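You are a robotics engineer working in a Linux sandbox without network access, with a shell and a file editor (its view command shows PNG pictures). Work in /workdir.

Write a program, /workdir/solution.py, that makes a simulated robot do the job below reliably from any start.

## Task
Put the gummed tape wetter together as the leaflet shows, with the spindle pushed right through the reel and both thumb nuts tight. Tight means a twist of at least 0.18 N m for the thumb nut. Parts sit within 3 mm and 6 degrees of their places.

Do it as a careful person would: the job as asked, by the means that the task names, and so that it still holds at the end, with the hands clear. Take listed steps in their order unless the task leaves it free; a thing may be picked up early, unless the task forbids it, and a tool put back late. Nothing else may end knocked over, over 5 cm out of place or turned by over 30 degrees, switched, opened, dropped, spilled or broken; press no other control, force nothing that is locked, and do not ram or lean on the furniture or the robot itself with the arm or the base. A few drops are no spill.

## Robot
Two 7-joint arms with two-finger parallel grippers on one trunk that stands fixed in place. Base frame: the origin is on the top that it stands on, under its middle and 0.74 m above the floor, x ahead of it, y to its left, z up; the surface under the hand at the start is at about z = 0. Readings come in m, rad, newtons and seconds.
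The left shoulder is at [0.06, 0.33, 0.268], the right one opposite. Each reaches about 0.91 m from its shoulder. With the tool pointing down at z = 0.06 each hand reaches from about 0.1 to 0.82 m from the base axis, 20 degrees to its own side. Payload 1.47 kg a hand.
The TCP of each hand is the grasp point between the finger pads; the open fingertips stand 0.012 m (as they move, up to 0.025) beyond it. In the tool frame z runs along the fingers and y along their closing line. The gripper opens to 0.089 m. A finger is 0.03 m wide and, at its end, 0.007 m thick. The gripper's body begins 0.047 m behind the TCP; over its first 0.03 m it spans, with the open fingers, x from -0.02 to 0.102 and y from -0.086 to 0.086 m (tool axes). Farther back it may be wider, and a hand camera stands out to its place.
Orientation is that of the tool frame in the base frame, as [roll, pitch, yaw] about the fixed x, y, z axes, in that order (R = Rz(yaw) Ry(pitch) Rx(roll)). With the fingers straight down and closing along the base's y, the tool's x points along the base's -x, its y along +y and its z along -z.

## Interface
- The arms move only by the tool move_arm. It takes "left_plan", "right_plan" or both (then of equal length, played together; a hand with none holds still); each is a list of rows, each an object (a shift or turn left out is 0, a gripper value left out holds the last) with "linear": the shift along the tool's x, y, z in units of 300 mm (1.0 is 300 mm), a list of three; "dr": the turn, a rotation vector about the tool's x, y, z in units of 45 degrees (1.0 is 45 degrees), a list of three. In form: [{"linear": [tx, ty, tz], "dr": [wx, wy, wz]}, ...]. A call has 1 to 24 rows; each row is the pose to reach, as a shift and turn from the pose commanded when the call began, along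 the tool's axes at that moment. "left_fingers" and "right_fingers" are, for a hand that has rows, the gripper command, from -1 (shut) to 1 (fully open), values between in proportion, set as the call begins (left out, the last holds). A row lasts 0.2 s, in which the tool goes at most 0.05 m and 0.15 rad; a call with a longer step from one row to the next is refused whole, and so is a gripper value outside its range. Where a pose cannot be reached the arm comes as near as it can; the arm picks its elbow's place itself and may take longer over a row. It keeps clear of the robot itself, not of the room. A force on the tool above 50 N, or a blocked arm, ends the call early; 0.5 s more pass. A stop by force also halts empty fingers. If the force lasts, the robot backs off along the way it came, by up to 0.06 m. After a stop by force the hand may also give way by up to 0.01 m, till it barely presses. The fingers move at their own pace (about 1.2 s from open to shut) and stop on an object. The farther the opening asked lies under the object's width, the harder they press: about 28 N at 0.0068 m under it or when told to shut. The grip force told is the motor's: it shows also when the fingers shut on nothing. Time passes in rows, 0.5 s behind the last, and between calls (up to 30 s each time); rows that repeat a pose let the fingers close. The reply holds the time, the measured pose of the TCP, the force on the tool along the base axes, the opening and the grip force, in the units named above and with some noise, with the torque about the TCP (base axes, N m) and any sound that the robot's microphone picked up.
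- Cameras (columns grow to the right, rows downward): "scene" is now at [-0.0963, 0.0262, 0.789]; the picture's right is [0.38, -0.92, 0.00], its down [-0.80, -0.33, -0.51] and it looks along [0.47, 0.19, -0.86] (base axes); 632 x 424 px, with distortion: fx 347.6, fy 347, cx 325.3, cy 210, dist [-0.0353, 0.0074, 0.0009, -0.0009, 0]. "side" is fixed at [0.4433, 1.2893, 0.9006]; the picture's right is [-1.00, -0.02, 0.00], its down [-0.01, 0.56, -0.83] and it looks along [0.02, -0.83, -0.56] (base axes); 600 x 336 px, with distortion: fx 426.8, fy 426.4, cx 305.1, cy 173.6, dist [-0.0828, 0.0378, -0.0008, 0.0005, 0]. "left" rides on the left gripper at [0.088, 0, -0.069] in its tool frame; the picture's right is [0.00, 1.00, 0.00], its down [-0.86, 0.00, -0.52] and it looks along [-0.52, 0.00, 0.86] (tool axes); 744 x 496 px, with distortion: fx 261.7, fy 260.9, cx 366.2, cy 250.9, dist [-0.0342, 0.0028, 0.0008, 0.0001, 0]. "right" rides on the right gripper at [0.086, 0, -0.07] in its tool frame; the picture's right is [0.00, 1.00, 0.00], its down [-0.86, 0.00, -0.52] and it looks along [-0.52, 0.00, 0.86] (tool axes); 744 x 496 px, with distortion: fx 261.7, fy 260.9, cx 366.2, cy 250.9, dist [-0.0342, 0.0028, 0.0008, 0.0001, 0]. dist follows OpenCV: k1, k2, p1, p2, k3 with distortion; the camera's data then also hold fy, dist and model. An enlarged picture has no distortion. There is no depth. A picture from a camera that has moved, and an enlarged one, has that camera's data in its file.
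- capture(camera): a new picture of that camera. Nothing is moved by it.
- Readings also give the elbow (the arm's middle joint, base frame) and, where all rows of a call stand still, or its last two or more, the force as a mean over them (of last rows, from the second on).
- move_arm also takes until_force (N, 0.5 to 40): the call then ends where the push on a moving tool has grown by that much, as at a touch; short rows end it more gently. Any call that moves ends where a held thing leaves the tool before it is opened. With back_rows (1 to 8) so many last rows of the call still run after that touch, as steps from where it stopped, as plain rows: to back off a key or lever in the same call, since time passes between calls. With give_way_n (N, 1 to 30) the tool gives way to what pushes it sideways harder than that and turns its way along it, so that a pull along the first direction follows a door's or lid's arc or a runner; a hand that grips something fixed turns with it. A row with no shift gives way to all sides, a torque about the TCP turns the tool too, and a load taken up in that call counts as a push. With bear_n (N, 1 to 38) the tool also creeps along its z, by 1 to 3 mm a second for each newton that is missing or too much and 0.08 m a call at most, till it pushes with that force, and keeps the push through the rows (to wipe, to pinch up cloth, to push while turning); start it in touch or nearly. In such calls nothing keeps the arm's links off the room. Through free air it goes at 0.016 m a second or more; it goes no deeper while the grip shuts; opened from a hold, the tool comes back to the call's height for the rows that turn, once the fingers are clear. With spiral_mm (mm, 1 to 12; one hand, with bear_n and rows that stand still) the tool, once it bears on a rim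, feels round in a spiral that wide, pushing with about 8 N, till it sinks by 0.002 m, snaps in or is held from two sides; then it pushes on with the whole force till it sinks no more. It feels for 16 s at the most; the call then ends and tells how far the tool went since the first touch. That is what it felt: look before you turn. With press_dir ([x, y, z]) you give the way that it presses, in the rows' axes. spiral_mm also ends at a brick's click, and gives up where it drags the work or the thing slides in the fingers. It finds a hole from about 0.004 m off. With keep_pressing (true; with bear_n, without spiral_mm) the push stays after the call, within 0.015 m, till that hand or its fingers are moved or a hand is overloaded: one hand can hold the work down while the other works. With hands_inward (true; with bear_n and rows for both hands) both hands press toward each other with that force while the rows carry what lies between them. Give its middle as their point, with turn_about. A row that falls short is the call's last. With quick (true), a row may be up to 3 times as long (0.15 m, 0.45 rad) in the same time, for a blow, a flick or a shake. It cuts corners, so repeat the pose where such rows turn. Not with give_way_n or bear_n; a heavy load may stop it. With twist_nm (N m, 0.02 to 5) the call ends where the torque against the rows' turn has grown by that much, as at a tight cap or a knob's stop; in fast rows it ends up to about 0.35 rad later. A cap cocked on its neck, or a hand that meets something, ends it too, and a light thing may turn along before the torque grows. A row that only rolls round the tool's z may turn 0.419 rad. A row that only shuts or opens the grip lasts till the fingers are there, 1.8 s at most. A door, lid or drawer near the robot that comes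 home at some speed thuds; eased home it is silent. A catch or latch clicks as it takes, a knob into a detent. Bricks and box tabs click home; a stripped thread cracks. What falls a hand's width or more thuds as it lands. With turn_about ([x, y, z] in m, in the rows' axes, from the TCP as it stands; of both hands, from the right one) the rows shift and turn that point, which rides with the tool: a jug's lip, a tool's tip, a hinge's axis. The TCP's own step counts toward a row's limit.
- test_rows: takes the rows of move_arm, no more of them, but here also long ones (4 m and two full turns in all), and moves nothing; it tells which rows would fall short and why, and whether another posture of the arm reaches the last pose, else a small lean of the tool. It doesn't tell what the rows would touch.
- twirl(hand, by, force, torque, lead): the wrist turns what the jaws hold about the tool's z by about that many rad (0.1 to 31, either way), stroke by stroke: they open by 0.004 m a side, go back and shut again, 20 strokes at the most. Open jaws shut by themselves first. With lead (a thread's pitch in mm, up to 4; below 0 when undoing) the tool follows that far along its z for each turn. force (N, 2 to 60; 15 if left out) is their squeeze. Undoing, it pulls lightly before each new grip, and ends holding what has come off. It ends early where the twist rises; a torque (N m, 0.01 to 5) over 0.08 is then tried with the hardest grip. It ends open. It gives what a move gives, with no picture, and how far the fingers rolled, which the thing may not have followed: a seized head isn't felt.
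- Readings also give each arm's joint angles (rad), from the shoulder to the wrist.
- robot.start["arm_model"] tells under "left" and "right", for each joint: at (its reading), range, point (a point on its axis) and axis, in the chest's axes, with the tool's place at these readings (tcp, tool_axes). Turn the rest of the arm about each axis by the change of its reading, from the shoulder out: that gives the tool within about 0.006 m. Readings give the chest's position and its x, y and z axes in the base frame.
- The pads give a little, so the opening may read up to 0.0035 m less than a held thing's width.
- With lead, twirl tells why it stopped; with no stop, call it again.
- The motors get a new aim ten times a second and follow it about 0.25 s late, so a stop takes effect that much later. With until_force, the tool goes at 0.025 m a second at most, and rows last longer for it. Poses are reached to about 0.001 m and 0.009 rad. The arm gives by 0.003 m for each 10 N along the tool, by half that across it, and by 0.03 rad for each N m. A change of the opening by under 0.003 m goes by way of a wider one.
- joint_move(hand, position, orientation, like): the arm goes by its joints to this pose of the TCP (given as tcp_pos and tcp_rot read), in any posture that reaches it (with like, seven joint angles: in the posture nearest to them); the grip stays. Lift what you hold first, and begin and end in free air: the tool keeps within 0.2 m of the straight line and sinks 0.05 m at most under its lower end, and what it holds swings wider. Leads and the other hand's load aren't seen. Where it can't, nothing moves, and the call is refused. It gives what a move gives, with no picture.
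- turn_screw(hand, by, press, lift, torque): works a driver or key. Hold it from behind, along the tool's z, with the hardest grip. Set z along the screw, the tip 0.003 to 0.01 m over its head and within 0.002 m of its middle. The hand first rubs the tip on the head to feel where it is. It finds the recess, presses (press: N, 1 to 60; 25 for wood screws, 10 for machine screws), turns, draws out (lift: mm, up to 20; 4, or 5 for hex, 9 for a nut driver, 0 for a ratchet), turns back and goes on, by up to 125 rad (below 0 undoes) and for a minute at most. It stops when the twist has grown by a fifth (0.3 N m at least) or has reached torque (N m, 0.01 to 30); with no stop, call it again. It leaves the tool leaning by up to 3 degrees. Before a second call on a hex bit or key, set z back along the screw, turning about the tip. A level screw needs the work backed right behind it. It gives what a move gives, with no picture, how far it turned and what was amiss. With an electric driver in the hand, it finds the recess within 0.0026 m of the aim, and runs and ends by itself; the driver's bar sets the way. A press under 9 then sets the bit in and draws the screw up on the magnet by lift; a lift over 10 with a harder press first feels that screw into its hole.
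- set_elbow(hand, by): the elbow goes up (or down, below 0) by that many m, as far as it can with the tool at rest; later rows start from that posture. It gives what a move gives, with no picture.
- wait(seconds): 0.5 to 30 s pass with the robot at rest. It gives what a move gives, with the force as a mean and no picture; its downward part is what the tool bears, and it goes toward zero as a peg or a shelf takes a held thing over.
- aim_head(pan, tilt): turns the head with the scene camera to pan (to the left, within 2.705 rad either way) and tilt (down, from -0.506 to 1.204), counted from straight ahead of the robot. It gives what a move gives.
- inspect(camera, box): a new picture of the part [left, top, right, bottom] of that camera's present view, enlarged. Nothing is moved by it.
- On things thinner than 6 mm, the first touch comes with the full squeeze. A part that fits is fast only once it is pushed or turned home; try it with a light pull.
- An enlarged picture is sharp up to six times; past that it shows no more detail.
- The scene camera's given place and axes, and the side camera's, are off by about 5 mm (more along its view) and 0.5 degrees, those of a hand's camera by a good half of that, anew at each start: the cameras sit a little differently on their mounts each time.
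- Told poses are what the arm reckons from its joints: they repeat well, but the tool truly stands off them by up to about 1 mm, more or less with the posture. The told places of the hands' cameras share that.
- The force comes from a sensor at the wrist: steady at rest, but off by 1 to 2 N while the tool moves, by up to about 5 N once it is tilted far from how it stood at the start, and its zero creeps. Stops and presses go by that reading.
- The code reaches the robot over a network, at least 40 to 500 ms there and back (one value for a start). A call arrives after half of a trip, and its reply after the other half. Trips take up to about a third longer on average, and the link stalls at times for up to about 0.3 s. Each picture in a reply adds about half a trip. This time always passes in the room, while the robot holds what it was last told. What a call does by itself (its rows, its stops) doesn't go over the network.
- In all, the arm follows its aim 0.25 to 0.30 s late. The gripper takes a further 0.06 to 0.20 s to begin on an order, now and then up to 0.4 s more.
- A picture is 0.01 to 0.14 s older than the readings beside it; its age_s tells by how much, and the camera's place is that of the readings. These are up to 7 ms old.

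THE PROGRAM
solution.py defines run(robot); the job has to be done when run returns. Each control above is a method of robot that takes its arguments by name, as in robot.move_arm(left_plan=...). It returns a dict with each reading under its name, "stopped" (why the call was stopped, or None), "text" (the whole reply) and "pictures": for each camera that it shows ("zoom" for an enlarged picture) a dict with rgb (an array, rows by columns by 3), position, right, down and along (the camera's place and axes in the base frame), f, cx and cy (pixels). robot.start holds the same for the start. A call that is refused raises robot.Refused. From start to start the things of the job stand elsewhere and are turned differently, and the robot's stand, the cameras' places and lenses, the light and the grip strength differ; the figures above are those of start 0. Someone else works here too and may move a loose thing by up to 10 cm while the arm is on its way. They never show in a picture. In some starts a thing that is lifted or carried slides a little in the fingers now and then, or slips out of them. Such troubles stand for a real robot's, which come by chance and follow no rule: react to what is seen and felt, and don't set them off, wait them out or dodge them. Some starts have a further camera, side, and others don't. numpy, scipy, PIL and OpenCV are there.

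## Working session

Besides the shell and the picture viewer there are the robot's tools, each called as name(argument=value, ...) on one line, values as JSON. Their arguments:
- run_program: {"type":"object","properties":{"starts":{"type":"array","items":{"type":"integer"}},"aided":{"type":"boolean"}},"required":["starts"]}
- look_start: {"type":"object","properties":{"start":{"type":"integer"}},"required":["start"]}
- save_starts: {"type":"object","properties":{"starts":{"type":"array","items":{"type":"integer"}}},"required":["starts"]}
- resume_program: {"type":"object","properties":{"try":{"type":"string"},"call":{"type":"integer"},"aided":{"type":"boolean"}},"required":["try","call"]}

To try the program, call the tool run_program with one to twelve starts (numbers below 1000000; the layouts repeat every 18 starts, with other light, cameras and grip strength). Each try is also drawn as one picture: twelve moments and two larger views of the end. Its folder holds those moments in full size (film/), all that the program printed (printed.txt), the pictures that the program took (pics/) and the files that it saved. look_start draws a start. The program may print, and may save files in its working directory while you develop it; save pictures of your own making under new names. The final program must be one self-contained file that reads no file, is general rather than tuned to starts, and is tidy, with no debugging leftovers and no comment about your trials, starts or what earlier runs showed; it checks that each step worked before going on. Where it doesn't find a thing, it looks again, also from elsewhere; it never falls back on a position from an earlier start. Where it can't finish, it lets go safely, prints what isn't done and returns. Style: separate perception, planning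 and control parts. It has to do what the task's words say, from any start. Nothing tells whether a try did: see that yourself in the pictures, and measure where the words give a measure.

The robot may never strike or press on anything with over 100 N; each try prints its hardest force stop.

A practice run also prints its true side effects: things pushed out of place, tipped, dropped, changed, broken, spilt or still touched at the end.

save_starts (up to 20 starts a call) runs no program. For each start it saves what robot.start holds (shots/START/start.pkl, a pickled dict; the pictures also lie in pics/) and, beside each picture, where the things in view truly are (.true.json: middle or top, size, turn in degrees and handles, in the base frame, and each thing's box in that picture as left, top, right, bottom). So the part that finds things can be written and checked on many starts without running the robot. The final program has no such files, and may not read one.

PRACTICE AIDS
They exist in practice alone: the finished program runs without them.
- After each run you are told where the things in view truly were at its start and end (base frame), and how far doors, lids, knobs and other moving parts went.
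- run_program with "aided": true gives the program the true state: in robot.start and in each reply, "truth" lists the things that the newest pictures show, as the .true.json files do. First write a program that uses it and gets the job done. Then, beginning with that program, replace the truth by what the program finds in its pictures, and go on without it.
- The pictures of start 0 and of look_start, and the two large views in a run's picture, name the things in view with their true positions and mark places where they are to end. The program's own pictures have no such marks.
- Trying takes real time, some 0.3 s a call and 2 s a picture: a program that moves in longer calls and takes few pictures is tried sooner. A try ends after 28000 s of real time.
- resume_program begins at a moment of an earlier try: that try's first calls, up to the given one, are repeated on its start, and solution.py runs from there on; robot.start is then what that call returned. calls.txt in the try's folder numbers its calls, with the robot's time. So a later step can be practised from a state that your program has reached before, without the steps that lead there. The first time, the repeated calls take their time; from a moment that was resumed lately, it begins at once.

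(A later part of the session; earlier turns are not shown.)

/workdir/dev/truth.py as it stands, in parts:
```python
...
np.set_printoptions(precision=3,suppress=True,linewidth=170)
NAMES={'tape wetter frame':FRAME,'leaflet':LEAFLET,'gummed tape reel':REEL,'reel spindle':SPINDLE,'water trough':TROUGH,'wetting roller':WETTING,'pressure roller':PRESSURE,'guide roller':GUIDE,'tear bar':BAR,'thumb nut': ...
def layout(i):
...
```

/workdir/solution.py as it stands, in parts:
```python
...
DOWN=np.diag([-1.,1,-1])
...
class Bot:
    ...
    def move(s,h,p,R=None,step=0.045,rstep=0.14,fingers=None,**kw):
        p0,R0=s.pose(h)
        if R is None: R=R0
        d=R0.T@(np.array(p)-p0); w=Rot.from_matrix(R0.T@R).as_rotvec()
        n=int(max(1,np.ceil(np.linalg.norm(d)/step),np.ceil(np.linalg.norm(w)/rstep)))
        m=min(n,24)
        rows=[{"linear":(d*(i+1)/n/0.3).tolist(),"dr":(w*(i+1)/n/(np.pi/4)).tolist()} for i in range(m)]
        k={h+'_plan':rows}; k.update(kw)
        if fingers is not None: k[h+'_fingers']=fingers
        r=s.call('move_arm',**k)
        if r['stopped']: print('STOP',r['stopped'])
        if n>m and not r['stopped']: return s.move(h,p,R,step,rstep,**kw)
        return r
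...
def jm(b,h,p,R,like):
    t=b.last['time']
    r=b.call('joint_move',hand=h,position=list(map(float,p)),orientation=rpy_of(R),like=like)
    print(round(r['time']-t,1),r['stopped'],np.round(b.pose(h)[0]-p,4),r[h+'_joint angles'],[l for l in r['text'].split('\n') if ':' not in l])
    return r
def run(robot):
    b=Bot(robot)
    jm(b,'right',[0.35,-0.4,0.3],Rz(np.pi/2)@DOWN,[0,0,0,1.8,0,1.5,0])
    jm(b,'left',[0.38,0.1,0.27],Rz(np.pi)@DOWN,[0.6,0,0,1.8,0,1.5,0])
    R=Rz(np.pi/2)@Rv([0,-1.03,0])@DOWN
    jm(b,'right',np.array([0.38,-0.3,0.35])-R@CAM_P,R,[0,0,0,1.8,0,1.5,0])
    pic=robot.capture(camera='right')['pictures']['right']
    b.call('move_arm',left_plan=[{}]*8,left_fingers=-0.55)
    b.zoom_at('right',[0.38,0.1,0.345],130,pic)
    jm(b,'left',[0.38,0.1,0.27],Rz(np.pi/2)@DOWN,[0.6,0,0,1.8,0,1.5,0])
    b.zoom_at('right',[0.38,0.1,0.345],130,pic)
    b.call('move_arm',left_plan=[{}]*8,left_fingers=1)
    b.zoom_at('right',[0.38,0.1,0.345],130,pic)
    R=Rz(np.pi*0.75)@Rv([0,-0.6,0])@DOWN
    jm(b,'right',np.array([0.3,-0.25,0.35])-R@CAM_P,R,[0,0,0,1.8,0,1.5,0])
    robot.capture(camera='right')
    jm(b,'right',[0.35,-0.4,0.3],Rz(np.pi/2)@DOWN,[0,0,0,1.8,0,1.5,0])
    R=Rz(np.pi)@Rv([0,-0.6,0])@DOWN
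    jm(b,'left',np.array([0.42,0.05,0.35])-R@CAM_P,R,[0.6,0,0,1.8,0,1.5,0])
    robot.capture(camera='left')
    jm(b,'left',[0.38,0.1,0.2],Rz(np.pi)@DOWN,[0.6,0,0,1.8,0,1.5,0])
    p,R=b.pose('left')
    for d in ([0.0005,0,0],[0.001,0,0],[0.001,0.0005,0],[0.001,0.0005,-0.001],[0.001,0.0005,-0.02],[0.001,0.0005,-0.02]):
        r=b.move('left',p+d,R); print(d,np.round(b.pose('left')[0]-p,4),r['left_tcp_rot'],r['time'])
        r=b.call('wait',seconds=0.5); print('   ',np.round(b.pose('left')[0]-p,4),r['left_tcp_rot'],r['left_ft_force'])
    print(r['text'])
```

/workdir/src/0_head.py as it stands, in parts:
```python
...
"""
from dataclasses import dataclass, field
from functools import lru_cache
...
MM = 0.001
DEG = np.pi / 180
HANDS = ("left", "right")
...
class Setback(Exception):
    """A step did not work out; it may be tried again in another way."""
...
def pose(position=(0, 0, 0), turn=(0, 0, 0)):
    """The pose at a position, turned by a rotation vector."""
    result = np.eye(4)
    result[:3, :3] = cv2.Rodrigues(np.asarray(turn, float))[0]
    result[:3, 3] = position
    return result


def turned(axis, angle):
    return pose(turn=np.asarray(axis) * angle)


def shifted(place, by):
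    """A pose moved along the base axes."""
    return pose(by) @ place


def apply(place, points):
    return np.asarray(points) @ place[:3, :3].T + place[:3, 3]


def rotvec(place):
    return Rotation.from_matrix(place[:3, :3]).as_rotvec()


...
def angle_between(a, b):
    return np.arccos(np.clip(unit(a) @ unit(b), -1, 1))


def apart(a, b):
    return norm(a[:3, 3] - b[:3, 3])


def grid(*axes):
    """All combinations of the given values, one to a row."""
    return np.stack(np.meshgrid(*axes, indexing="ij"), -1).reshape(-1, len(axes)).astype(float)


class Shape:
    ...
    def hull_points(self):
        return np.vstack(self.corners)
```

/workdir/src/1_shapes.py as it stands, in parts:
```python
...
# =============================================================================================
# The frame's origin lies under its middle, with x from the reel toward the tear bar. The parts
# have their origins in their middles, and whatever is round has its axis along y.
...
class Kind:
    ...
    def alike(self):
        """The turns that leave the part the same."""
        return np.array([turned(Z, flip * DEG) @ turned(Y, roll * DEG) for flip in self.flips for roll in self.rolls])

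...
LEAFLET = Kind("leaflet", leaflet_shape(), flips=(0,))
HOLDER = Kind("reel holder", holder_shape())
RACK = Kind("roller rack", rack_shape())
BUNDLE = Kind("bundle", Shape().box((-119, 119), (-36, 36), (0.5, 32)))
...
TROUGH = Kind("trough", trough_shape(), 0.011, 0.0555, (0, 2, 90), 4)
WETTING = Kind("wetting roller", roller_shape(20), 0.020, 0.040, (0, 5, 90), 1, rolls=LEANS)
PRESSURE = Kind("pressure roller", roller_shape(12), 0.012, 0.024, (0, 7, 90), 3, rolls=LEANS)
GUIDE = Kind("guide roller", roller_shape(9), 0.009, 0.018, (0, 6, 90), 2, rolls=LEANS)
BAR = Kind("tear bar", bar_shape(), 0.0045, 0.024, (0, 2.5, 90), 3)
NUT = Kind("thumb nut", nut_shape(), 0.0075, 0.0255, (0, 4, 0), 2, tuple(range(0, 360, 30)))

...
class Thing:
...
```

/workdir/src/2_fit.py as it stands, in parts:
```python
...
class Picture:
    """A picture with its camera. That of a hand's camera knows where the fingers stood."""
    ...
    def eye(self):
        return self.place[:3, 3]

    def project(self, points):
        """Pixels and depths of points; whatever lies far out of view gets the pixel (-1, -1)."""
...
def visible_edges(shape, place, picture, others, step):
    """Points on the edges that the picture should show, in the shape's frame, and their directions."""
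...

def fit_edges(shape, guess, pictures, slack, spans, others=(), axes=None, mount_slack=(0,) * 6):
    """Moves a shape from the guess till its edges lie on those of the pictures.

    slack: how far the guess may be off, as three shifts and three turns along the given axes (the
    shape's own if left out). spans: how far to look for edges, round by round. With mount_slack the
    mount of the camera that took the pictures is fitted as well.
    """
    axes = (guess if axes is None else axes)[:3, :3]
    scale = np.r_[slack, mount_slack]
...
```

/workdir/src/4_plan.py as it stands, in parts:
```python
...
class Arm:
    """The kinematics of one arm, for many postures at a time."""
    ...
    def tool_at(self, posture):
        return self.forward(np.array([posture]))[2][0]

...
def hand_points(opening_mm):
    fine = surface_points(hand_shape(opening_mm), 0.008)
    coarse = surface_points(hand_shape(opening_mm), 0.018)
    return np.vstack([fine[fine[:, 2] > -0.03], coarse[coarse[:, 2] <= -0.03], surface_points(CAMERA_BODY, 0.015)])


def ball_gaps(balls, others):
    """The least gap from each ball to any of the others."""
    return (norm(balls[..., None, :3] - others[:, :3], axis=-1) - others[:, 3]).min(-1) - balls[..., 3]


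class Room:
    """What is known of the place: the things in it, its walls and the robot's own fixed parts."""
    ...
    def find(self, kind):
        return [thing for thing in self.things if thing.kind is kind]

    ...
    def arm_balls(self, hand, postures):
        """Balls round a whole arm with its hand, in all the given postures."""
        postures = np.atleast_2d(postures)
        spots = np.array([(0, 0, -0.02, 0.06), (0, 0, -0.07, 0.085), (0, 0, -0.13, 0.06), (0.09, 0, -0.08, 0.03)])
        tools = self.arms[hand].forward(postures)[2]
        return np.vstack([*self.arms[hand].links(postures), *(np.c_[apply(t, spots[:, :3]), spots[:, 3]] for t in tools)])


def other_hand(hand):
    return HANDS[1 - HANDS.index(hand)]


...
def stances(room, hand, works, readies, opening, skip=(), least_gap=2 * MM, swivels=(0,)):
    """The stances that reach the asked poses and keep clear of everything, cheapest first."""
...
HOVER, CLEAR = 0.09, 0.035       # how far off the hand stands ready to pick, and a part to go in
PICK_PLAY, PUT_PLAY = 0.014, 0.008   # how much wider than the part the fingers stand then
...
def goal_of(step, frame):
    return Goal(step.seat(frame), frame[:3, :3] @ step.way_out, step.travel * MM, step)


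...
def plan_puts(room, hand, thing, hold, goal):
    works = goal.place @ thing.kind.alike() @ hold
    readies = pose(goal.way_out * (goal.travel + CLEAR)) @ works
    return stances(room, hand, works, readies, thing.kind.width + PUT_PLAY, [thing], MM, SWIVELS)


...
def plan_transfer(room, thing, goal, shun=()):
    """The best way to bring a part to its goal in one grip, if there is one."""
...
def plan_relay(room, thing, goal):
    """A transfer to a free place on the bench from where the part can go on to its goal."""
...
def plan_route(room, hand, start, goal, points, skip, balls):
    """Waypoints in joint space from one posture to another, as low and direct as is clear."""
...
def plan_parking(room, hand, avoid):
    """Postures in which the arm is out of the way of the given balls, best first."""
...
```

```bash
cd /workdir; cat > src/5_body.py <<'EOF'


# =============================================================================================
# Control: the robot's controls, in terms of poses
# =============================================================================================

class Body:
    """The arms, the hands and the cameras."""
    FULL_OPENING = 0.0888

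    def __init__(self, robot):
        self.robot = robot
        self.readings = robot.start
        chest = pose(robot.start["chest position"])
        chest[:3, :3] = np.transpose(robot.start["chest axes"])
        self.arms = {hand: Arm(robot.start["arm_model"][hand], chest) for hand in HANDS}
        self.aims = {hand: self.tool(hand) for hand in HANDS}
        self.mounts = {hand: np.eye(4) for hand in HANDS}
        self.lenses = {hand: robot.start["pictures"][hand] for hand in HANDS}

    def call(self, control, **arguments):
        """Runs a control and returns why it was stopped, if it was."""
        try:
            self.readings = getattr(self.robot, control)(**arguments)
        except self.robot.Refused as refusal:
            raise Setback(f"{control} was refused: {refusal}") from refusal
        return self.readings["stopped"]

    def tool(self, hand):
        turn = Rotation.from_euler("xyz", self.readings[f"{hand}_tcp_rot"])
        return pose(self.readings[f"{hand}_tcp_pos"], turn.as_rotvec())

    def posture(self, hand):
        return np.array(self.readings[f"{hand}_joint angles"])

    def opening(self, hand):
        return self.readings[f"{hand}_grip_width"]

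    def force(self, hand):
        return np.array(self.readings[f"{hand}_ft_force"])

    def swing(self, hand, posture, tool=None):
        """Moves by the joints to a posture."""
        tool = self.arms[hand].tool_at(posture) if tool is None else tool
        stopped = self.call("joint_move", hand=hand, position=tool[:3, 3].tolist(), like=posture.tolist(),
                            orientation=Rotation.from_rotvec(rotvec(tool)).as_euler("xyz").tolist())
        self.aims[hand] = self.tool(hand) if stopped else tool
        return stopped

    def glide(self, hand, *legs, **options):
        """Moves in straight lines; each leg is a pose and the length of the rows that lead to it."""
        if apart(self.aims[hand], self.tool(hand)) > 6 * MM:
            self.aims[hand] = self.tool(hand)
        path = [self.aims[hand]]
        for goal, stride in legs:
            shift, turn = goal[:3, 3] - path[-1][:3, 3], rotvec(inv(path[-1]) @ goal)
            count = int(max(norm(shift) / stride, norm(turn) / 0.1)) + 1
            path += [shifted(path[-1], shift * share) @ pose(turn=turn * share)
                     for share in np.arange(1, count + 1) / count]
        for first in range(1, len(path), 24):
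            chunk = path[first:first + 24]
            rows = [{"linear": (row[:3, 3] / 0.3).tolist(), "dr": (rotvec(row) / (45 * DEG)).tolist()}
                    for row in inv(self.aims[hand]) @ chunk]
            stopped = self.call("move_arm", **{f"{hand}_plan": rows}, **options)
            self.aims[hand] = self.tool(hand) if stopped else chunk[-1]
            if stopped:
                return stopped
        return None

    def settle(self, hand, goal, across):
        """Goes to a pose nearby, and makes up for what the joints lag square to the given direction."""
        aim = goal
        for _ in range(3):
            stopped = self.glide(hand, (aim, 0.02))
            miss = goal[:3, 3] - self.tool(hand)[:3, 3]
            miss -= across * (miss @ across)
            if stopped or not 0.45 * MM < norm(miss) < 4 * MM:
                break
            aim = shifted(aim, 0.7 * miss)
        return stopped

    def fingers(self, hand, opening):
        order = float(np.clip(2 * opening / self.FULL_OPENING - 1, -1, 1))
        return self.call("move_arm", **{f"{hand}_plan": [{}], f"{hand}_fingers": order})

    def picture(self, hand):
        data = self.lenses[hand] = self.robot.capture(camera=hand)["pictures"][hand]
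        return Picture(data, self.mounts[hand], self.tool(hand), self.opening(hand))

    def close_up(self, hand, wide, points):
        """An enlarged picture round some points, found in a wide picture from the same place."""
        pixels = np.clip(wide.project(points)[0], 0, wide.size)
        half = np.clip(max(np.ptp(pixels, axis=0) / wide.size) * 0.62, 1 / 11, 0.5) * wide.size
        middle = np.clip((pixels.min(0) + pixels.max(0)) / 2, half, wide.size - half)
        box = np.r_[middle - half, middle + half].astype(int).tolist()
        data = self.robot.inspect(camera=hand, box=box)["pictures"]["zoom"]
        return Picture(data, self.mounts[hand], self.tool(hand), self.opening(hand))

    def head_picture(self, pan, tilt):
        self.call("aim_head", pan=pan, tilt=tilt)
        return Picture(self.robot.capture(camera="scene")["pictures"]["scene"])
EOF
cat > src/6_job.py <<'EOF'


# =============================================================================================
# Control: the job
# =============================================================================================

class Job:
    def __init__(self, robot):
        self.body = Body(robot)
        self.room = Room(self.body.arms)
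        self.held = {hand: None for hand in HANDS}
        self.holds = {}
        self.calibrated = set()

    @property
    def frame(self):
        return self.room.find(FRAME)[0]

    # ---- Moving about -------------------------------------------------------------------------

    def check(self, stopped):
        if stopped:
            raise Setback(stopped)

    def travel(self, hand, posture, tool=None):
        """Takes an arm, with what it holds, to a posture."""
        body, thing, other = self.body, self.held[hand], other_hand(hand)
        points = hand_points(round(body.opening(hand) / MM))
        if thing:
            points = np.vstack([points, apply(inv(self.holds[hand]), thing.kind.shape.hull_points())])
        route = plan_route(self.room, hand, body.posture(hand), posture, points, [thing],
                           self.room.arm_balls(other, body.posture(other)))
        for waypoint in route[:-1]:
            self.check(body.swing(hand, waypoint))
        self.check(body.swing(hand, posture, tool))

    def make_way(self, hand, postures):
        """Parks the other arm if it is near the way of this one through the postures."""
        other = other_hand(hand)
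        postures = [self.body.posture(hand), *postures]
        path = np.vstack([np.linspace(a, b, 6) for a, b in zip(postures, postures[1:])])
        avoid = self.room.arm_balls(hand, path)
        gap = ball_gaps(self.room.arm_balls(other, self.body.posture(other)), avoid).min()
        if gap > 0.05:
            return
        for posture in plan_parking(self.room, other, avoid):
            with suppress(Setback):
                return self.travel(other, posture)

    def stand(self, stance):
        self.make_way(stance.hand, [stance.posture, stance.work_posture])
        self.travel(stance.hand, stance.posture, stance.ready)

    # ---- Looking ------------------------------------------------------------------------------

    def others(self, thing):
        return [(t.kind.shape, t.place) for t in self.room.things if t is not thing and apart(t.place, thing.place) < 0.3]

    def move_frame(self, place):
        change = place @ inv(self.frame.place)
        for thing in self.room.things:
            if thing.step or thing.kind is FRAME:
                thing.place = change @ thing.place

    def calibrate(self, hand):
        """Finds how the hand's camera sits on its mount, from views of the frame from several sides."""
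        frame, pictures = self.frame, []
        for stance in plan_calibration(self.room, hand, frame.place):
            self.stand(stance)
            pictures.append(self.body.picture(hand))
        fit = fit_edges(FRAME.shape, frame.place, pictures, (0.01, 0.01, 0.0005, 0.002, 0.002, 0.03), WIDE_SPANS,
                        self.others(frame), mount_slack=(0.004, 0.004, 0.008, 0.006, 0.006, 0.006))
        if fit.support < 0.5:
            raise Setback("the frame is not where it was")
        self.body.mounts[hand] = self.body.mounts[hand] @ fit.mount
        self.calibrated.add(hand)
        self.move_frame(fit.place)

    def sight(self, hand, thing, spans=None):
        """Takes a close look at a thing that lies somewhere, and notes where exactly."""
        wide = self.body.picture(hand)
        near = self.body.close_up(hand, wide, apply(thing.place, thing.kind.shape.hull_points()))
        fit = fit_lying(thing, [near], self.others(thing), spans or WIDE_SPANS)
        if fit.support < 0.4:
            raise Setback(f"the {thing.kind.name} is not where it was")
        thing.place = fit.place

    def sight_fitting(self, hand, goal, spans):
        """Looks at the held part and at the frame, and notes where exactly they are."""
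        body, thing = self.body, self.held[hand]
        thing.place = body.tool(hand) @ inv(self.holds[hand])
        wide = body.picture(hand)
        corners = thing.kind.shape.hull_points()
        near = body.close_up(hand, wide, np.vstack([apply(thing.place, corners), apply(goal.place, corners)]))
        fit = fit_edges(thing.kind.shape, thing.place, [near], (0.002, 0.0004, 0.002, 0.01, 0.04, 0.01), FINE_SPANS,
                        axes=body.tool(hand))
        thing.place = fit.place
        self.holds[hand] = inv(fit.place) @ body.tool(hand)
        fit = fit_edges(FRAME.shape, self.frame.place, [wide, near], (0.005, 0.005, 0.001, 0.003, 0.003, 0.02), spans,
                        self.others(self.frame))
        self.move_frame(fit.place)

    # ---- Handling -----------------------------------------------------------------------------

    def pick(self, thing, transfer):
        body, stance, kind = self.body, transfer.pick, thing.kind
        hand = stance.hand
        grip = inv(thing.place) @ stance.work
        body.fingers(hand, kind.width + PICK_PLAY)
        self.stand(stance)
        self.sight(hand, thing)
        self.check(body.settle(hand, thing.place @ grip @ pose(-0.035 * Z), stance.work[:3, 2]))
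        self.sight(hand, thing, FINE_SPANS)
        work = thing.place @ grip
        self.check(body.glide(hand, (work @ pose(-0.025 * Z), 0.005), (work, 0.004), until_force=8))
        body.fingers(hand, 0)
        if abs(body.opening(hand) - kind.width + 1.5 * MM) > 3.5 * MM:
            raise Setback(f"the fingers did not close on the {kind.name}")
        self.held[hand], thing.step = thing, None
        self.holds[hand] = squared_hold(inv(thing.place) @ body.tool(hand), transfer.hold, kind)
        lifted = shifted(body.tool(hand), 0.012 * Z)
        self.check(body.glide(hand, (lifted, 0.006), (shifted(lifted, -0.08 * work[:3, 2]), 0.025)))

    def put(self, hand, goal):
        body, thing = self.body, self.held[hand]
        kind = thing.kind
        stance = plan_puts(self.room, hand, thing, self.holds[hand], goal)[0]
        self.stand(stance)
        turn = kind.alike()[stance.index]
        for back, spans in ((goal.travel + CLEAR, WIDE_SPANS), (goal.travel + 0.007, FINE_SPANS)):
            if goal.step:
                self.sight_fitting(hand, goal, spans)
                goal = goal_of(goal.step, self.frame.place)
            work = goal.place @ turn @ self.holds[hand]
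            entry = shifted(work, goal.way_out * (goal.travel + 0.007))
            self.check(body.settle(hand, entry, goal.way_out))
        work = shifted(body.aims[hand], -goal.way_out * ((body.aims[hand] - work)[:3, 3] @ goal.way_out))
        def at(depth):
            return shifted(work, goal.way_out * depth)
        stopped = body.glide(hand, (at(goal.travel - 0.005), 0.002), (at(min(0.005, goal.travel - 0.005)), 0.005), (at(-0.004), 0.0015),
                             until_force=6)
        short = (body.tool(hand) - work)[:3, 3] @ goal.way_out
        print("   short", round(short / MM, 1), stopped, body.force(hand))
        if kind is NUT and goal.step:
            for _ in range(4):
                body.call("twirl", hand=hand, by=31, force=15, torque=0.3, lead=1.0)
                print(body.readings["text"])
                body.aims[hand] = body.tool(hand)
                if body.readings["stopped"]:
                    break
        body.fingers(hand, kind.width + PUT_PLAY)
        self.held[hand], thing.place, thing.step = None, goal.place @ turn, goal.step
        self.check(body.glide(hand, (at(short + 0.01), 0.005), (at(goal.travel + CLEAR), 0.03)))
        self.sight(hand, thing, FINE_SPANS)
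        print("   seat error", (inv(goal.place) @ thing.place)[:3, 3] / MM)

    def run(self):
        self.survey()
        for step in STEPS:
            while not any(thing.step is step for thing in self.room.things):
                goal = goal_of(step, self.frame.place)
                thing = [thing for thing in self.room.find(step.kind) if not thing.step][0]
                transfer = plan_transfer(self.room, thing, goal) or plan_relay(self.room, thing, goal)
                hand = transfer.pick.hand
                print("==", step.kind.name, hand, round(transfer.cost, 1))
                if hand not in self.calibrated:
                    self.calibrate(hand)
                self.make_way(hand, [transfer.pick.posture, transfer.pick.work_posture, transfer.put.posture, transfer.put.work_posture])
                self.pick(thing, transfer)
                self.put(hand, transfer.goal)


def run(robot):
    Job(robot).run()
EOF
cat >> src/2_fit.py <<'EOF'


WIDE_SPANS = (0.012, 0.008, 0.005, 0.003, 0.0015, 0.001)
FINE_SPANS = (0.004, 0.002, 0.001)


def fit_lying(thing, pictures, others, spans):
    """Fits a thing that lies at a known height; the reel and the spindle may lean a little."""
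    lean = {REEL: 0.03, SPINDLE: 0.06}.get(thing.kind, 0.01)
    rise = 0.003 if thing.kind is SPINDLE else 0.0007
    turn = 0.0 if thing.kind is NUT else 0.1
    return fit_edges(thing.kind.shape, thing.place, pictures, (0.008, 0.008, rise, lean, 0, turn), spans, others)
EOF
cat >> src/4_plan.py <<'EOF'


def plan_calibration(room, hand, frame):
    """Three stances from which the hand's camera sees the frame from different sides."""
    spots = grid((-0.08, 0, 0.08), np.arange(0, 360, 30), (0.16, 0.21))
    tools = np.array([frame @ pose((x, 0, z), Z * turn * DEG) @ DOWN for x, turn, z in spots])
    found = stances(room, hand, tools, tools, 0.089, least_gap=0.02)
    chosen = []
    for _ in range(3):
        def cost(stance):
            turns = [angle_between(stance.work[:3, 0], other.work[:3, 0]) for other in chosen]
            return stance.cost + 10 * abs(spots[stance.index, 0]) - 6 * min([*turns, 1.6])
        chosen += sorted(found, key=cost)[:1]
    return sorted(chosen, key=lambda stance: stance.posture[6])


def squared_hold(found, planned, kind):
    """The hold once the shut fingers have centred the part and squared it up with their pads."""
    part = inv(found)
    turns = part @ kind.alike()
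    nominal = inv(planned)
    part = turns[np.einsum("nij,ij->n", turns[:, :3, :3], nominal[:3, :3]).argmax()]
    result = pose(turn=Y * rotvec(part @ planned)[1]) @ nominal
    result[:3, 3] = part[0, 3], nominal[1, 3], part[2, 3]
    return inv(result)
EOF
sed -i 's/^from dataclasses import dataclass, field/from contextlib import suppress\nfrom dataclasses import dataclass/' src/0_head.py
cat > dev/x_dev.py <<'EOF'


# ============================== DEV HOOKS ==============================
import time as _time, traceback as _tb
np.set_printoptions(precision=3, suppress=True, linewidth=170)
_NAMES={'tape wetter frame':FRAME,'leaflet':LEAFLET,'gummed tape reel':REEL,'reel spindle':SPINDLE,'water trough':TROUGH,'wetting roller':WETTING,'pressure roller':PRESSURE,'guide roller':GUIDE,'tear bar':BAR,'thumb nut':NUT,'reel holder':HOLDER,'roller rack':RACK,'taped trimmings bundle':BUNDLE}
_KN={id(k.shape):k.name for k in _NAMES.values()}
_S={'n':0,'truth':{}, 'fit':0}
class _Spy:
    def __init__(s,r): s._r=r; s.start=r.start; s.Refused=r.Refused; s._note(r.start)
    def _note(s,r):
        t=r.get('truth')
        if t:
            t=t['things'] if isinstance(t,dict) else t
            _S['last']=t
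            for x in t: _S['truth'][(x['name'],tuple(round(c/0.02) for c in x['centre']))]=x
    def __getattr__(s,name):
        def f(**k):
            _S['n']+=1
            try: r=getattr(s._r,name)(**k)
            except s.Refused as e:
                print(f"  [{_S['n']}] {name} REFUSED {e}"); raise
            s._note(r)
            if name in('move_arm','joint_move','twirl','wait') and (VERBOSE or r['stopped']):
                h=k.get('hand') or ('left' if 'left_plan' in k else 'right')
                extra=[l for l in r['text'].split('\n') if not l.startswith(('left_','right_','time','chest','head'))]
                print(f"  [{_S['n']}] t={r['time']} {name} {h} n={len(k.get(h+'_plan',[]))} p={r[h+'_tcp_pos']} w={r[h+'_grip_width']} F={r[h+'_ft_force']} {extra or ''}")
            return r
        return f
def _draw(pic,items,others=(),gamma=.75):
    im=(255*(pic.rgb[:,:,::-1]/255.)**gamma).astype(np.uint8).copy()
    for (shape,place),col in zip(items,[(255,0,255),(0,255,0)]):
        P,_=visible_edges(shape,place,pic,others,max(.4e-3,5*norm(place[:3,3]-pic.eye)/pic.focal[0]))
        for u in pic.project(apply(place,P))[0] if len(P) else (): cv2.circle(im,(int(u[0]*16),int(u[1]*16)),14,col,-1,cv2.LINE_AA,4)
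    return im
_fit_edges=fit_edges
def fit_edges(shape,guess,pictures,slack,spans,others=(),**k):
    f=_fit_edges(shape,guess,pictures,slack,spans,others,**k)
    if _S.get('quiet'): return f
    _S['fit']+=1; name=_KN.get(id(shape),'?'); d=inv(guess)@f.place
    print(f"  fit{_S['fit']} {name} sup {f.support:.2f} len {f.length:.3f} at {f.place[:3,3].round(4)} d {(d[:3,3]/MM).round(1)} {(rotvec(d)/DEG).round(1)}"+(f" mount {(f.mount[:3,3]/MM).round(1)} {(rotvec(f.mount)/DEG).round(2)}" if 'mount_slack' in k else ''))
    if pictures and SAVE:
        im=_draw(pictures[-1],[(shape,guess),(shape,f.place)],others)
        cv2.putText(im,f"{name} {f.support:.2f}",(200,16),0,.6,(0,255,255),2)
        cv2.imwrite(f"fit{_S['fit']:03d}.jpg",im)
    return f
def _truth_place(t):
    k=_NAMES.get(t['name']); c=list(t['centre'])
    if k is None or k.width==0: c[2]=0
    p=pose(c,Z*t['yaw']*DEG)
    if k is SPINDLE and c[2]>0.014: p=p@turned(X,t['tilt']*DEG)
    return p
def _aided_survey(s):
    s.body.head_picture(0.0,1.0)
    room=s.room
    for t in _S['truth'].values():
        if t['name'] in _NAMES: room.things.append(Thing(_NAMES[t['name']],_truth_place(t)))
    L=room.find(LEAFLET)[0].place; room.walls=np.array([[*L[:2,1],L[:2,1]@L[:2,3]+.12]])
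    g=grid(np.arange(0,.8,.02),np.arange(-.6,.6,.02),[0]); l=apply(inv(L),g)
    room.spots=g[(l[:,1]<0)&(l[:,1]>-.5)&(abs(l[:,0])<.45)]
    print([t.kind.name for t in room.things])
if not hasattr(Job,'survey'): Job.survey=_aided_survey
_run=run
def run(robot):
    _S.update(n=0,truth={},fit=0)
    t=_time.process_time()
    try: _run(_Spy(robot))
    except Exception: print(_tb.format_exc())
    print('calls',_S['n'],'cpu',round(_time.process_time()-t))
EOF
cat > build.sh <<'EOF'
#!/bin/bash
# build.sh [final | VERBOSE SAVE [extra files]]
cd /workdir
cat src/*.py > solution.py
if [ "$1" != final ]; then echo -e "\nVERBOSE=${1:-1}\nSAVE=${2:-1}" >> solution.py; cat dev/x_dev.py "${@:3}" >> solution.py; fi
python -c "import ast;ast.parse(open('solution.py').read())" && wc -l solution.py
EOF
chmod +x build.sh; ./build.sh
```

```text
1280 solution.py
```

run_program(starts=[17], aided=true)

```text
start 17: the program ran to its end; ended at 514 s after 292 calls; force stops 0; side effects: none; picture: runs/007_start17/film.png
truly, at the start (base frame, m): tape wetter frame middle [0.265, 0.09, 0.048], turned 167.0 degrees; gummed tape reel middle [0.41, 0.336, 0.068], turned -71.0 degrees; reel spindle middle [0.495, 0.304, 0.016], turned 101.0 degrees; water trough middle [0.25, 0.279, 0.011], turned 107.0 degrees; wetting roller middle [0.489, -0.248, 0.02], turned 67.0 degrees; guide roller middle [0.389, -0.343, 0.031], turned -88.0 degrees; pressure roller middle [0.5, -0.126, 0.012], turned -170.0 degrees; guide roller middle [0.393, -0.457, 0.031], turned -88.0 degrees; tear bar middle [0.304, -0.093, 0.005], turned 169.0 degrees; thumb nut middle [0.177, -0.173, 0.008], turned 108.0 degrees; thumb nut middle [0.343, -0.2, 0.008], turned -68.0 degrees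; reel holder middle [0.418, 0.312, 0.02], turned -71.0 degrees; leaflet middle [0.662, -0.021, 0.133], turned -92.0 degrees; roller rack middle [0.39, -0.364, 0.018], turned -88.0 degrees
truly, at the end (base frame, m): tape wetter frame middle [0.265, 0.09, 0.048], turned 167.0 degrees; gummed tape reel middle [0.372, 0.064, 0.074], turned 167.0 degrees; reel spindle middle [0.377, 0.083, 0.074], turned 167.0 degrees; water trough middle [0.227, 0.097, 0.023], turned 167.0 degrees; wetting roller middle [0.227, 0.099, 0.042], turned 168.0 degrees; guide roller middle [0.276, 0.087, 0.06], turned -13.0 degrees; pressure roller middle [0.226, 0.098, 0.074], turned -13.0 degrees; guide roller middle [0.176, 0.109, 0.06], turned -13.0 degrees; tear bar middle [0.122, 0.121, 0.054], turned 167.0 degrees; thumb nut middle [0.128, 0.152, 0.066], turned 166.0 degrees; thumb nut middle [0.343, -0.2, 0.008], turned -100.0 degrees; roller rack middle [0.39, -0.366, 0.018], turned -88.0 degrees; leaflet middle [0.662, -0.021, 0.133], turned -92.0 degrees
.745]"]
  fit68 thumb nut sup 0.90 len 0.108 at [0.129 0.15  0.066] d [-0.   0.3  0. ] [-0.  0. -0.]
   seat error [ 0.179 -0.234  0.028]
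== thumb nut left 13.1
  [280] t=496.0 joint_move right n=0 p=[0.1292, 0.151, 0.1903] w=0.0336 F=[0.4, -0.1, -0.3] 
  [281] t=499.3 joint_move right n=0 p=[0.1806, -0.5379, 0.3] w=0.0336 F=[0.5, 0.1, 0.4] 
  [282] t=500.3 move_arm left n=1 p=[0.2304, 0.6241, 0.4205] w=0.04 F=[0.9, -0.9, -0.3] ["left joints allow a turn about the tool's z of: [1.571, -5.585]"]
  [283] t=504.3 joint_move left n=0 p=[0.3441, -0.1994, 0.1193] w=0.04 F=[0.9, -0.7, -0.4] 
  fit69 thumb nut sup 0.89 len 0.143 at [ 0.343 -0.199  0.008] d [-1.3  0.5 -0.2] [-0.1  0.   0. ]
  [286] t=506.5 move_arm left n=3 p=[0.3433, -0.1988, 0.0636] w=0.04 F=[1.0, -0.8, -0.5] ["left joints allow a turn about the tool's z of: [2.967, -4.189]"]
  fit70 thumb nut sup 0.87 len 0.143 at [ 0.343 -0.198  0.007] d [-0.1  0.2 -0.3] [0.1 0.  0. ]
  [289] t=509.3 move_arm left n=10 p=[0.3433, -0.1988, 0.0287] w=0.04 F=[0.8, -0.9, -0.5] ["left joints allow a turn about the tool's z of: [2.967, -4.189]"]
  [290] t=510.5 move_arm left n=1 p=[0.3433, -0.1988, 0.0285] w=0.0259 F=[1.0, -1.0, -0.4] ["left joints allow a turn about the tool's z of: [2.967, -4.189]"]
  [291] t=512.6 move_arm left n=7 p=[0.3433, -0.1982, 0.1208] w=0.0 F=[1.0, -1.0, -0.5] ["left joints allow a turn about the tool's z of: [2.967, -4.189]"]
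  [292] t=513.7 joint_move left n=0 p=[0.3434, -0.1986, 0.1211] w=0.0 F=[1.7, -0.8, -0.1] ['stopped (left hand): the held thing left the tool; the commanded pose is now the measured one']
Traceback (most recent call last):
  File "solution.py", line 1278, in run
    try: _run(_Spy(robot))
         ~~~~^^^^^^^^^^^^^
  File "solution.py", line 1208, in run
    Job(robot).run()
    ~~~~~~~~~~~~~~^^
  File "solution.py", line 1204, in run
    self.put(hand, transfer.goal)
    ~~~~~~~~^^^^^^^^^^^^^^^^^^^^^
  File "solution.py", line 1162, in put
    self.stand(stance)
    ~~~~~~~~~~^^^^^^^^
  File "solution.py", line 1086, in stand
    self.travel(stance.hand, stance.posture, stance.ready)
    ~~~~~~~~~~~^^^^^^^^^^^^^^^^^^^^^^^^^^^^^^^^^^^^^^^^^^^
  File "solution.py", line 1068, in travel
    self.check(body.swing(hand, waypoint))
    ~~~~~~~~~~^^^^^^^^^^^^^^^^^^^^^^^^^^^^
  File "solution.py", line 1057, in check
    raise Setback(stopped)
<run_path>.Setback: stopped (left hand): the held thing left the tool; the commanded pose is now the measured one

calls 292 cpu 49
```

```bash
cd /workdir; sed -i 's/, *"[a-z]* joints allow[^"]*"//; s/\["[a-z]* joints allow[^"]*"\]//' runs/007_start17/printed.txt; grep -v "move_arm\|joint_move" runs/007_start17/printed.txt | cut -c1-210 | grep -v "^left_\|^right_\|^chest\|^head" | head -150; ls runs/007_start17 | head -20 | tr '\n' ' '
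```

```text
['frame', 'reel', 'spindle', 'trough', 'wetting roller', 'guide roller', 'pressure roller', 'guide roller', 'tear bar', 'thumb nut', 'thumb nut', 'reel holder', 'leaflet', 'roller rack']
== reel left 7.7
  fit1 frame sup 0.84 len 10.950 at [0.265 0.09  0.   ] d [-0.4 -0.3  0. ] [-0.   0.   0.7] mount [-1.3 -1.7  7. ] [-0.14 -0.07  0.02]
  fit2 reel sup 0.88 len 0.267 at [0.41  0.337 0.068] d [-0.5  0.5  0.1] [ 0.3 -0.  -0.1]
  fit3 reel sup 0.92 len 0.263 at [0.41  0.337 0.068] d [0.  0.1 0. ] [0.  0.  0.2]
  fit4 reel sup 0.98 len 0.170 at [0.373 0.065 0.191] d [-0.3 -0.3 -0.3] [0.  0.  0.7]
  fit5 frame sup 0.90 len 1.530 at [ 0.265  0.091 -0.001] d [ 0.6 -0.3 -0.7] [-0.1 -0.  -0.2]
  fit6 reel sup 0.98 len 0.172 at [0.372 0.067 0.163] d [ 0.2 -0.1  0.4] [-0.  -0.   0.1]
  fit7 frame sup 0.88 len 1.362 at [ 0.265  0.091 -0.001] d [-0.  -0.3  0.1] [-0.1 -0.  -0. ]
   short 0.8 stopped in row 5 (left hand): the force on the tool changed by as much as was asked; the commanded pose now lies on the row's line, as far along as the tool got [-0.2  0.2  0.3]
  fit8 reel sup 0.98 len 0.278 at [0.374 0.067 0.072] d [-1.2 -0.9  0.3] [ 0.1  0.  -0.6]
   seat error [-1.249 -0.939  0.309]
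== spindle left 12.6
  fit9 spindle sup 0.81 len 0.338 at [0.494 0.304 0.017] d [-0.1  0.9  1. ] [ 0.5 -0.   0.3]
  fit10 spindle sup 0.79 len 0.331 at [0.495 0.304 0.017] d [ 0.1 -1.   0.1] [-1.1 -0.   0.1]
  fit11 spindle sup 0.80 len 0.221 at [0.393 0.158 0.075] d [-0.4  1.  -0.1] [-0.6 -0.   0.1]
  fit12 frame sup 0.76 len 2.115 at [ 0.266  0.09  -0.   ] d [-0.8  0.8  0.4] [0.  0.1 0.1]
  fit13 spindle sup 0.79 len 0.220 at [0.388 0.131 0.075] d [ 0.  -0.  -0.1] [ 0.2 -0.  -0. ]
  fit14 frame sup 0.77 len 2.643 at [ 0.265  0.089 -0.   ] d [ 0.4  0.6 -0.1] [ 0.1  0.1 -0. ]
   short 2.0 stopped in row 20 (left hand): the force on the tool changed by as much as was asked; the commanded pose now lies on the row's line, as far along as the tool got [ 0.6  1.1 -0.4]
  fit15 spindle sup 0.87 len 0.175 at [0.377 0.083 0.077] d [-0.6 -1.4  1.6] [ 1.1  0.  -0.1]
   seat error [-0.623 -1.419  1.596]
== trough right 17.5
  fit16 frame sup 0.81 len 9.198 at [ 0.266  0.089 -0.   ] d [-0.6  0.7  0. ] [ 0.  -0.   0.1] mount [ 0.8 -0.2 -0.9] [ 0.05 -0.05 -0.04]
  fit17 trough sup 0.90 len 0.427 at [0.251 0.277 0.011] d [-1.9 -0.6  0.3] [-0.8  0.   0.3]
  fit18 trough sup 0.93 len 0.426 at [0.251 0.278 0.012] d [0.2 0.  0.5] [-0.1 -0.   0. ]
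  fit19 trough sup 0.94 len 0.353 at [0.226 0.097 0.132] d [-0.3  0.5  0.3] [0.5 0.  0.1]
  fit20 frame sup 0.86 len 5.442 at [0.266 0.089 0.   ] d [-0.4 -0.   0.5] [0.1 0.  0. ]
  fit21 trough sup 0.76 len 0.355 at [0.226 0.099 0.107] d [ 0.5 -1.1  2.6] [ 1.4 -0.1  0. ]
  fit22 frame sup 0.86 len 4.569 at [0.266 0.089 0.001] d [ 0.3 -0.   0.3] [ 0.  -0.  -0.1]
   short 3.1 stopped in row 24 (right hand): the force on the tool changed by as much as was asked; the commanded pose now lies on the row's line, as far along as the tool got [-0.1  0.6  0.6]
  fit23 trough sup 0.96 len 0.144 at [0.228 0.097 0.024] d [-1.3  0.5  0.3] [-0.1  0.  -0.2]
   seat error [-1.269  0.533  0.319]
== wetting roller right 14.5
  fit24 wetting roller sup 0.92 len 0.509 at [ 0.489 -0.249  0.02 ] d [-1.1 -0.4  0.4] [-0.2  0.   0. ]
  fit25 wetting roller sup 0.92 len 0.491 at [ 0.489 -0.249  0.021] d [ 0.3 -0.   0.2] [-0.1  0.  -0.1]
  fit26 wetting roller sup 0.87 len 0.380 at [0.227 0.097 0.128] d [-0.2  0.3  0.3] [-0.1  0.   0.1]
  fit27 frame sup 0.86 len 5.502 at [0.266 0.089 0.   ] d [-0.2  0.  -0.6] [-0.1 -0.   0. ]
  fit28 wetting roller sup 0.87 len 0.409 at [0.227 0.096 0.099] d [-0.3  0.7  0.1] [-0.  -0.   0.2]
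  fit29 frame sup 0.82 len 4.695 at [0.266 0.089 0.   ] d [0.  0.1 0.1] [-0.1  0.   0. ]
   short 1.3 stopped in row 22 (right hand): the force on the tool changed by as much as was asked; the commanded pose now lies on the row's line, as far along as the tool got [ 0.  -0.6  0.8]
  fit30 wetting roller sup 0.93 len 0.237 at [0.227 0.097 0.042] d [-0.7 -0.5  0.6] [0.1 0.  0.1]
   seat error [-0.674 -0.491  0.598]
== pressure roller left 11.4
  fit31 pressure roller sup 0.92 len 0.426 at [ 0.5   -0.125  0.012] d [-0.4 -1.   0.2] [ 0.2  0.  -0.1]
  fit32 pressure roller sup 0.93 len 0.401 at [ 0.5   -0.125  0.012] d [0.  0.2 0.2] [ 0.1 -0.   0.1]
  fit33 pressure roller sup 0.88 len 0.313 at [0.227 0.098 0.127] d [-0.1 -1.3 -0.4] [-0.1  0.   0.2]
  fit34 frame sup 0.86 len 5.220 at [0.266 0.09  0.   ] d [ 0.5 -1.5 -0. ] [ 0.2 -0.1  0.1]
  fit35 pressure roller sup 0.89 len 0.313 at [0.227 0.098 0.1  ] d [-0.1  0.1  1. ] [ 0.  -0.  -0.1]
  fit36 frame sup 0.85 len 4.443 at [0.266 0.09  0.   ] d [0.1 0.  0.1] [-0.  0.  0.]
   short 0.5 stopped in row 14 (left hand): the force on the tool changed by as much as was asked; the commanded pose now lies on the row's line, as far along as the tool got [0.  0.1 0.1]
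  fit37 pressure roller sup 0.91 len 0.302 at [0.227 0.098 0.074] d [-0.3  0.6  0.2] [-0.   0.  -0.2]
   seat error [-0.283  0.577  0.188]
== guide roller right 16.8
  fit38 guide roller sup 0.93 len 0.323 at [ 0.39  -0.344  0.031] d [0.7 0.5 0. ] [ 0.2 -0.  -0.4]
  fit39 guide roller sup 0.92 len 0.287 at [ 0.39  -0.343  0.031] d [-0.4  0.1  0.1] [ 0.  0. -0.]
  fit40 guide roller sup 0.86 len 0.258 at [0.278 0.088 0.127] d [ 0.  -0.2 -0.2] [-1.   0.   0.3]
  fit41 frame sup 0.81 len 3.999 at [ 0.266  0.088 -0.   ] d [-0.4  1.6 -0.6] [-0.1  0.  -0.1]
  fit42 guide roller sup 0.86 len 0.257 at [0.278 0.086 0.099] d [-0.2 -0.   1.1] [-0.   0.   0.1]
  fit43 frame sup 0.82 len 3.708 at [0.266 0.088 0.   ] d [-0.1  0.   0.3] [-0.  0.  0.]
   short 2.1 stopped in row 16 (right hand): the force on the tool changed by as much as was asked; the commanded pose now lies on the row's line, as far along as the tool got [ 0.1 -0.1  0.2]
  fit44 guide roller sup 0.92 len 0.235 at [0.277 0.085 0.06 ] d [-0.   0.6  0.4] [0.  0.  0.1]
   seat error [0.044 0.599 0.432]
== guide roller right 13.7
  fit45 guide roller sup 0.92 len 0.315 at [ 0.393 -0.459  0.031] d [ 2.3 -0.1 -0. ] [ 0.1 -0.  -0.3]
  fit46 guide roller sup 0.91 len 0.297 at [ 0.393 -0.46   0.031] d [ 0.2 -0.2  0.2] [-0.  -0.   0.1]
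  fit47 guide roller sup 0.86 len 0.270 at [0.176 0.108 0.128] d [-0.3 -0.   1.2] [-0.9  0.   0.2]
  fit48 frame sup 0.86 len 4.767 at [0.266 0.089 0.001] d [-0.2 -0.5  0.6] [ 0.   0.1 -0. ]
  fit49 guide roller sup 0.87 len 0.269 at [0.176 0.108 0.099] d [ 0.2  0.6 -0.3] [-0.2  0.   0. ]
  fit50 frame sup 0.82 len 4.167 at [0.266 0.088 0.001] d [ 0.2  0.5 -0.2] [ 0.  -0.1 -0. ]
   short 2.2 stopped in row 17 (right hand): the force on the tool changed by as much as was asked; the commanded pose now lies on the row's line, as far along as the tool got [ 0.1 -0.9 -0.1]
  fit51 guide roller sup 0.92 len 0.245 at [0.176 0.108 0.06 ] d [-0.6  0.6  0.4] [-0.  -0.  -0.4]
   seat error [-0.634  0.55   0.375]
== tear bar left 14.9
  fit52 tear bar sup 0.95 len 0.311 at [ 0.304 -0.092  0.004] d [-0.1 -1.  -1.2] [ 0.1 -0.   0.5]
  fit53 tear bar sup 0.96 len 0.326 at [ 0.304 -0.091  0.004] d [-0.1 -0.5 -0.3] [-0.5  0.   0. ]
  fit54 tear bar sup 0.98 len 0.244 at [0.122 0.121 0.105] d [0.2 0.3 0.1] [0.1 0.1 0.1]
  fit55 frame sup 0.85 len 3.441 at [0.266 0.091 0.   ] d [ 0.6 -2.5 -0.3] [-0.  -0.1  0.2]
  fit56 tear bar sup 0.97 len 0.245 at [0.122 0.123 0.077] d [-0.1  0.3  0.2] [ 0.1  0.  -0. ]
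  fit57 frame sup 0.86 len 2.514 at [0.266 0.091 0.   ] d [ 0.2 -0.1  0. ] [-0.  -0.1  0. ]
   short -0.3 stopped in row 14 (left hand): the force on the tool changed by as much as was asked; the commanded pose now lies on the row's line, as far along as the tool got [ 0.6  0.2 -0.1]
  fit58 tear bar sup 0.96 len 0.282 at [0.122 0.122 0.054] d [ 0.4 -0.4 -0.7] [0.1 0.  0. ]
   seat error [-0.398  0.415 -0.695]
== thumb nut left 16.0
  fit59 thumb nut sup 0.89 len 0.143 at [ 0.177 -0.172  0.008] d [ 1.2 -0.8 -0.4] [-0. -0.  0.]
  fit60 thumb nut sup 0.84 len 0.143 at [ 0.177 -0.171  0.007] d [ 0.2  0.1 -0.2] [0. 0. 0.]
   short 0.1 stopped in row 15 (left hand): the force on the tool changed by as much as was asked; the commanded pose now lies on the row's line, as far along as the tool got [0.4 0.  0. ]
  fit61 thumb nut sup 0.88 len 0.143 at [ 0.261 -0.1    0.007] d [-0.3 -0.4 -0.2] [ 0. -0.  0.]
   seat error [-0.061 -0.487 -0.223]
== thumb nut right 12.0
  fit62 thumb nut sup 0.90 len 0.144 at [ 0.261 -0.102  0.007] d [-1.5  1.1 -0.2] [-0.1 -0.   0. ]
  fit63 thumb nut sup 0.82 len 0.144 at [ 0.26  -0.102  0.007] d [ 0.2  0.5 -0.1] [-0.1 -0.   0. ]
  fit64 thumb nut sup 0.73 len 0.123 at [0.129 0.152 0.108] d [ 0.6 -0.5  0.9] [ 0.2 -0.5 -0. ]
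  fit65 frame sup 0.77 len 1.806 at [0.266 0.088 0.001] d [-1.3  2.5  0.4] [-0.   0.1 -0.2]
  fit66 thumb nut sup 0.85 len 0.125 at [0.129 0.15  0.08 ] d [-0.5 -0.5  0.3] [ 0.2  0.5 -0. ]
  fit67 frame sup 0.80 len 1.248 at [0.267 0.088 0.   ] d [-0.2  0.2 -0.2] [0.  0.1 0. ]
   short 6.6 stopped in row 6 (right hand): the force on the tool changed by as much as was asked; the commanded pose now lies on the row's line, as far along as the tool got [0.6 0.3 0. ]
  [273] t=418.8 twirl right n=0 p=[0.1287, 0.1514, 0.0892] w=0.0397 F=[0.7, -0.2, -0.4] ['fingers rolled: 20.944', 'strokes: 7']
time: 418.8
fingers rolled: 20.944
strokes: 7
  [274] t=485.9 twirl right n=0 p=[0.1293, 0.1517, 0.0881] w=0.0397 F=[0.3, 0.1, 0.0] ['fingers rolled: 14.032', 'strokes: 7', 'stopped: the twist at the wrist rose to the torque asked for']
time: 485.9
fingers rolled: 14.032
strokes: 7
stopped: the twist at the wrist rose to the torque asked for
  fit68 thumb nut sup 0.90 len 0.108 at [0.129 0.15  0.066] d [-0.   0.3  0. ] [-0.  0. -0.]
   seat error [ 0.179 -0.234  0.028]
== thumb nut left 13.1
  fit69 thumb nut sup 0.89 len 0.143 at [ 0.343 -0.199  0.008] d [-1.3  0.5 -0.2] [-0.1  0.   0. ]
  fit70 thumb nut sup 0.87 len 0.143 at [ 0.343 -0.198  0.007] d [-0.1  0.2 -0.3] [0.1 0.  0. ]
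Traceback (most recent call last):
  File "solution.py", line 1278, in run
    try: _run(_Spy(robot))
         ~~~~^^^^^^^^^^^^^
  File "solution.py", line 1208, in run
    Job(robot).run()
    ~~~~~~~~~~~~~~^^
  File "solution.py", line 1204, in run
    self.put(hand, transfer.goal)
    ~~~~~~~~^^^^^^^^^^^^^^^^^^^^^
  File "solution.py", line 1162, in put
    self.stand(stance)
    ~~~~~~~~~~^^^^^^^^
  File "solution.py", line 1086, in stand
    self.travel(stance.hand, stance.posture, stance.ready)
    ~~~~~~~~~~~^^^^^^^^^^^^^^^^^^^^^^^^^^^^^^^^^^^^^^^^^^^
  File "solution.py", line 1068, in travel
    self.check(body.swing(hand, waypoint))
    ~~~~~~~~~~^^^^^^^^^^^^^^^^^^^^^^^^^^^^
  File "solution.py", line 1057, in check
    raise Setback(stopped)
<run_path>.Setback: stopped (left hand): the held thing left the tool; the commanded pose is now the measured one

calls 292 cpu 49
calls.txt film film.png fit001.jpg fit002.jpg fit003.jpg fit004.jpg fit005.jpg fit006.jpg fit007.jpg fit008.jpg fit009.jpg fit010.jpg fit011.jpg fit012.jpg fit013.jpg fit014.jpg fit015.jpg fit016.jpg fit017.jpg 
```

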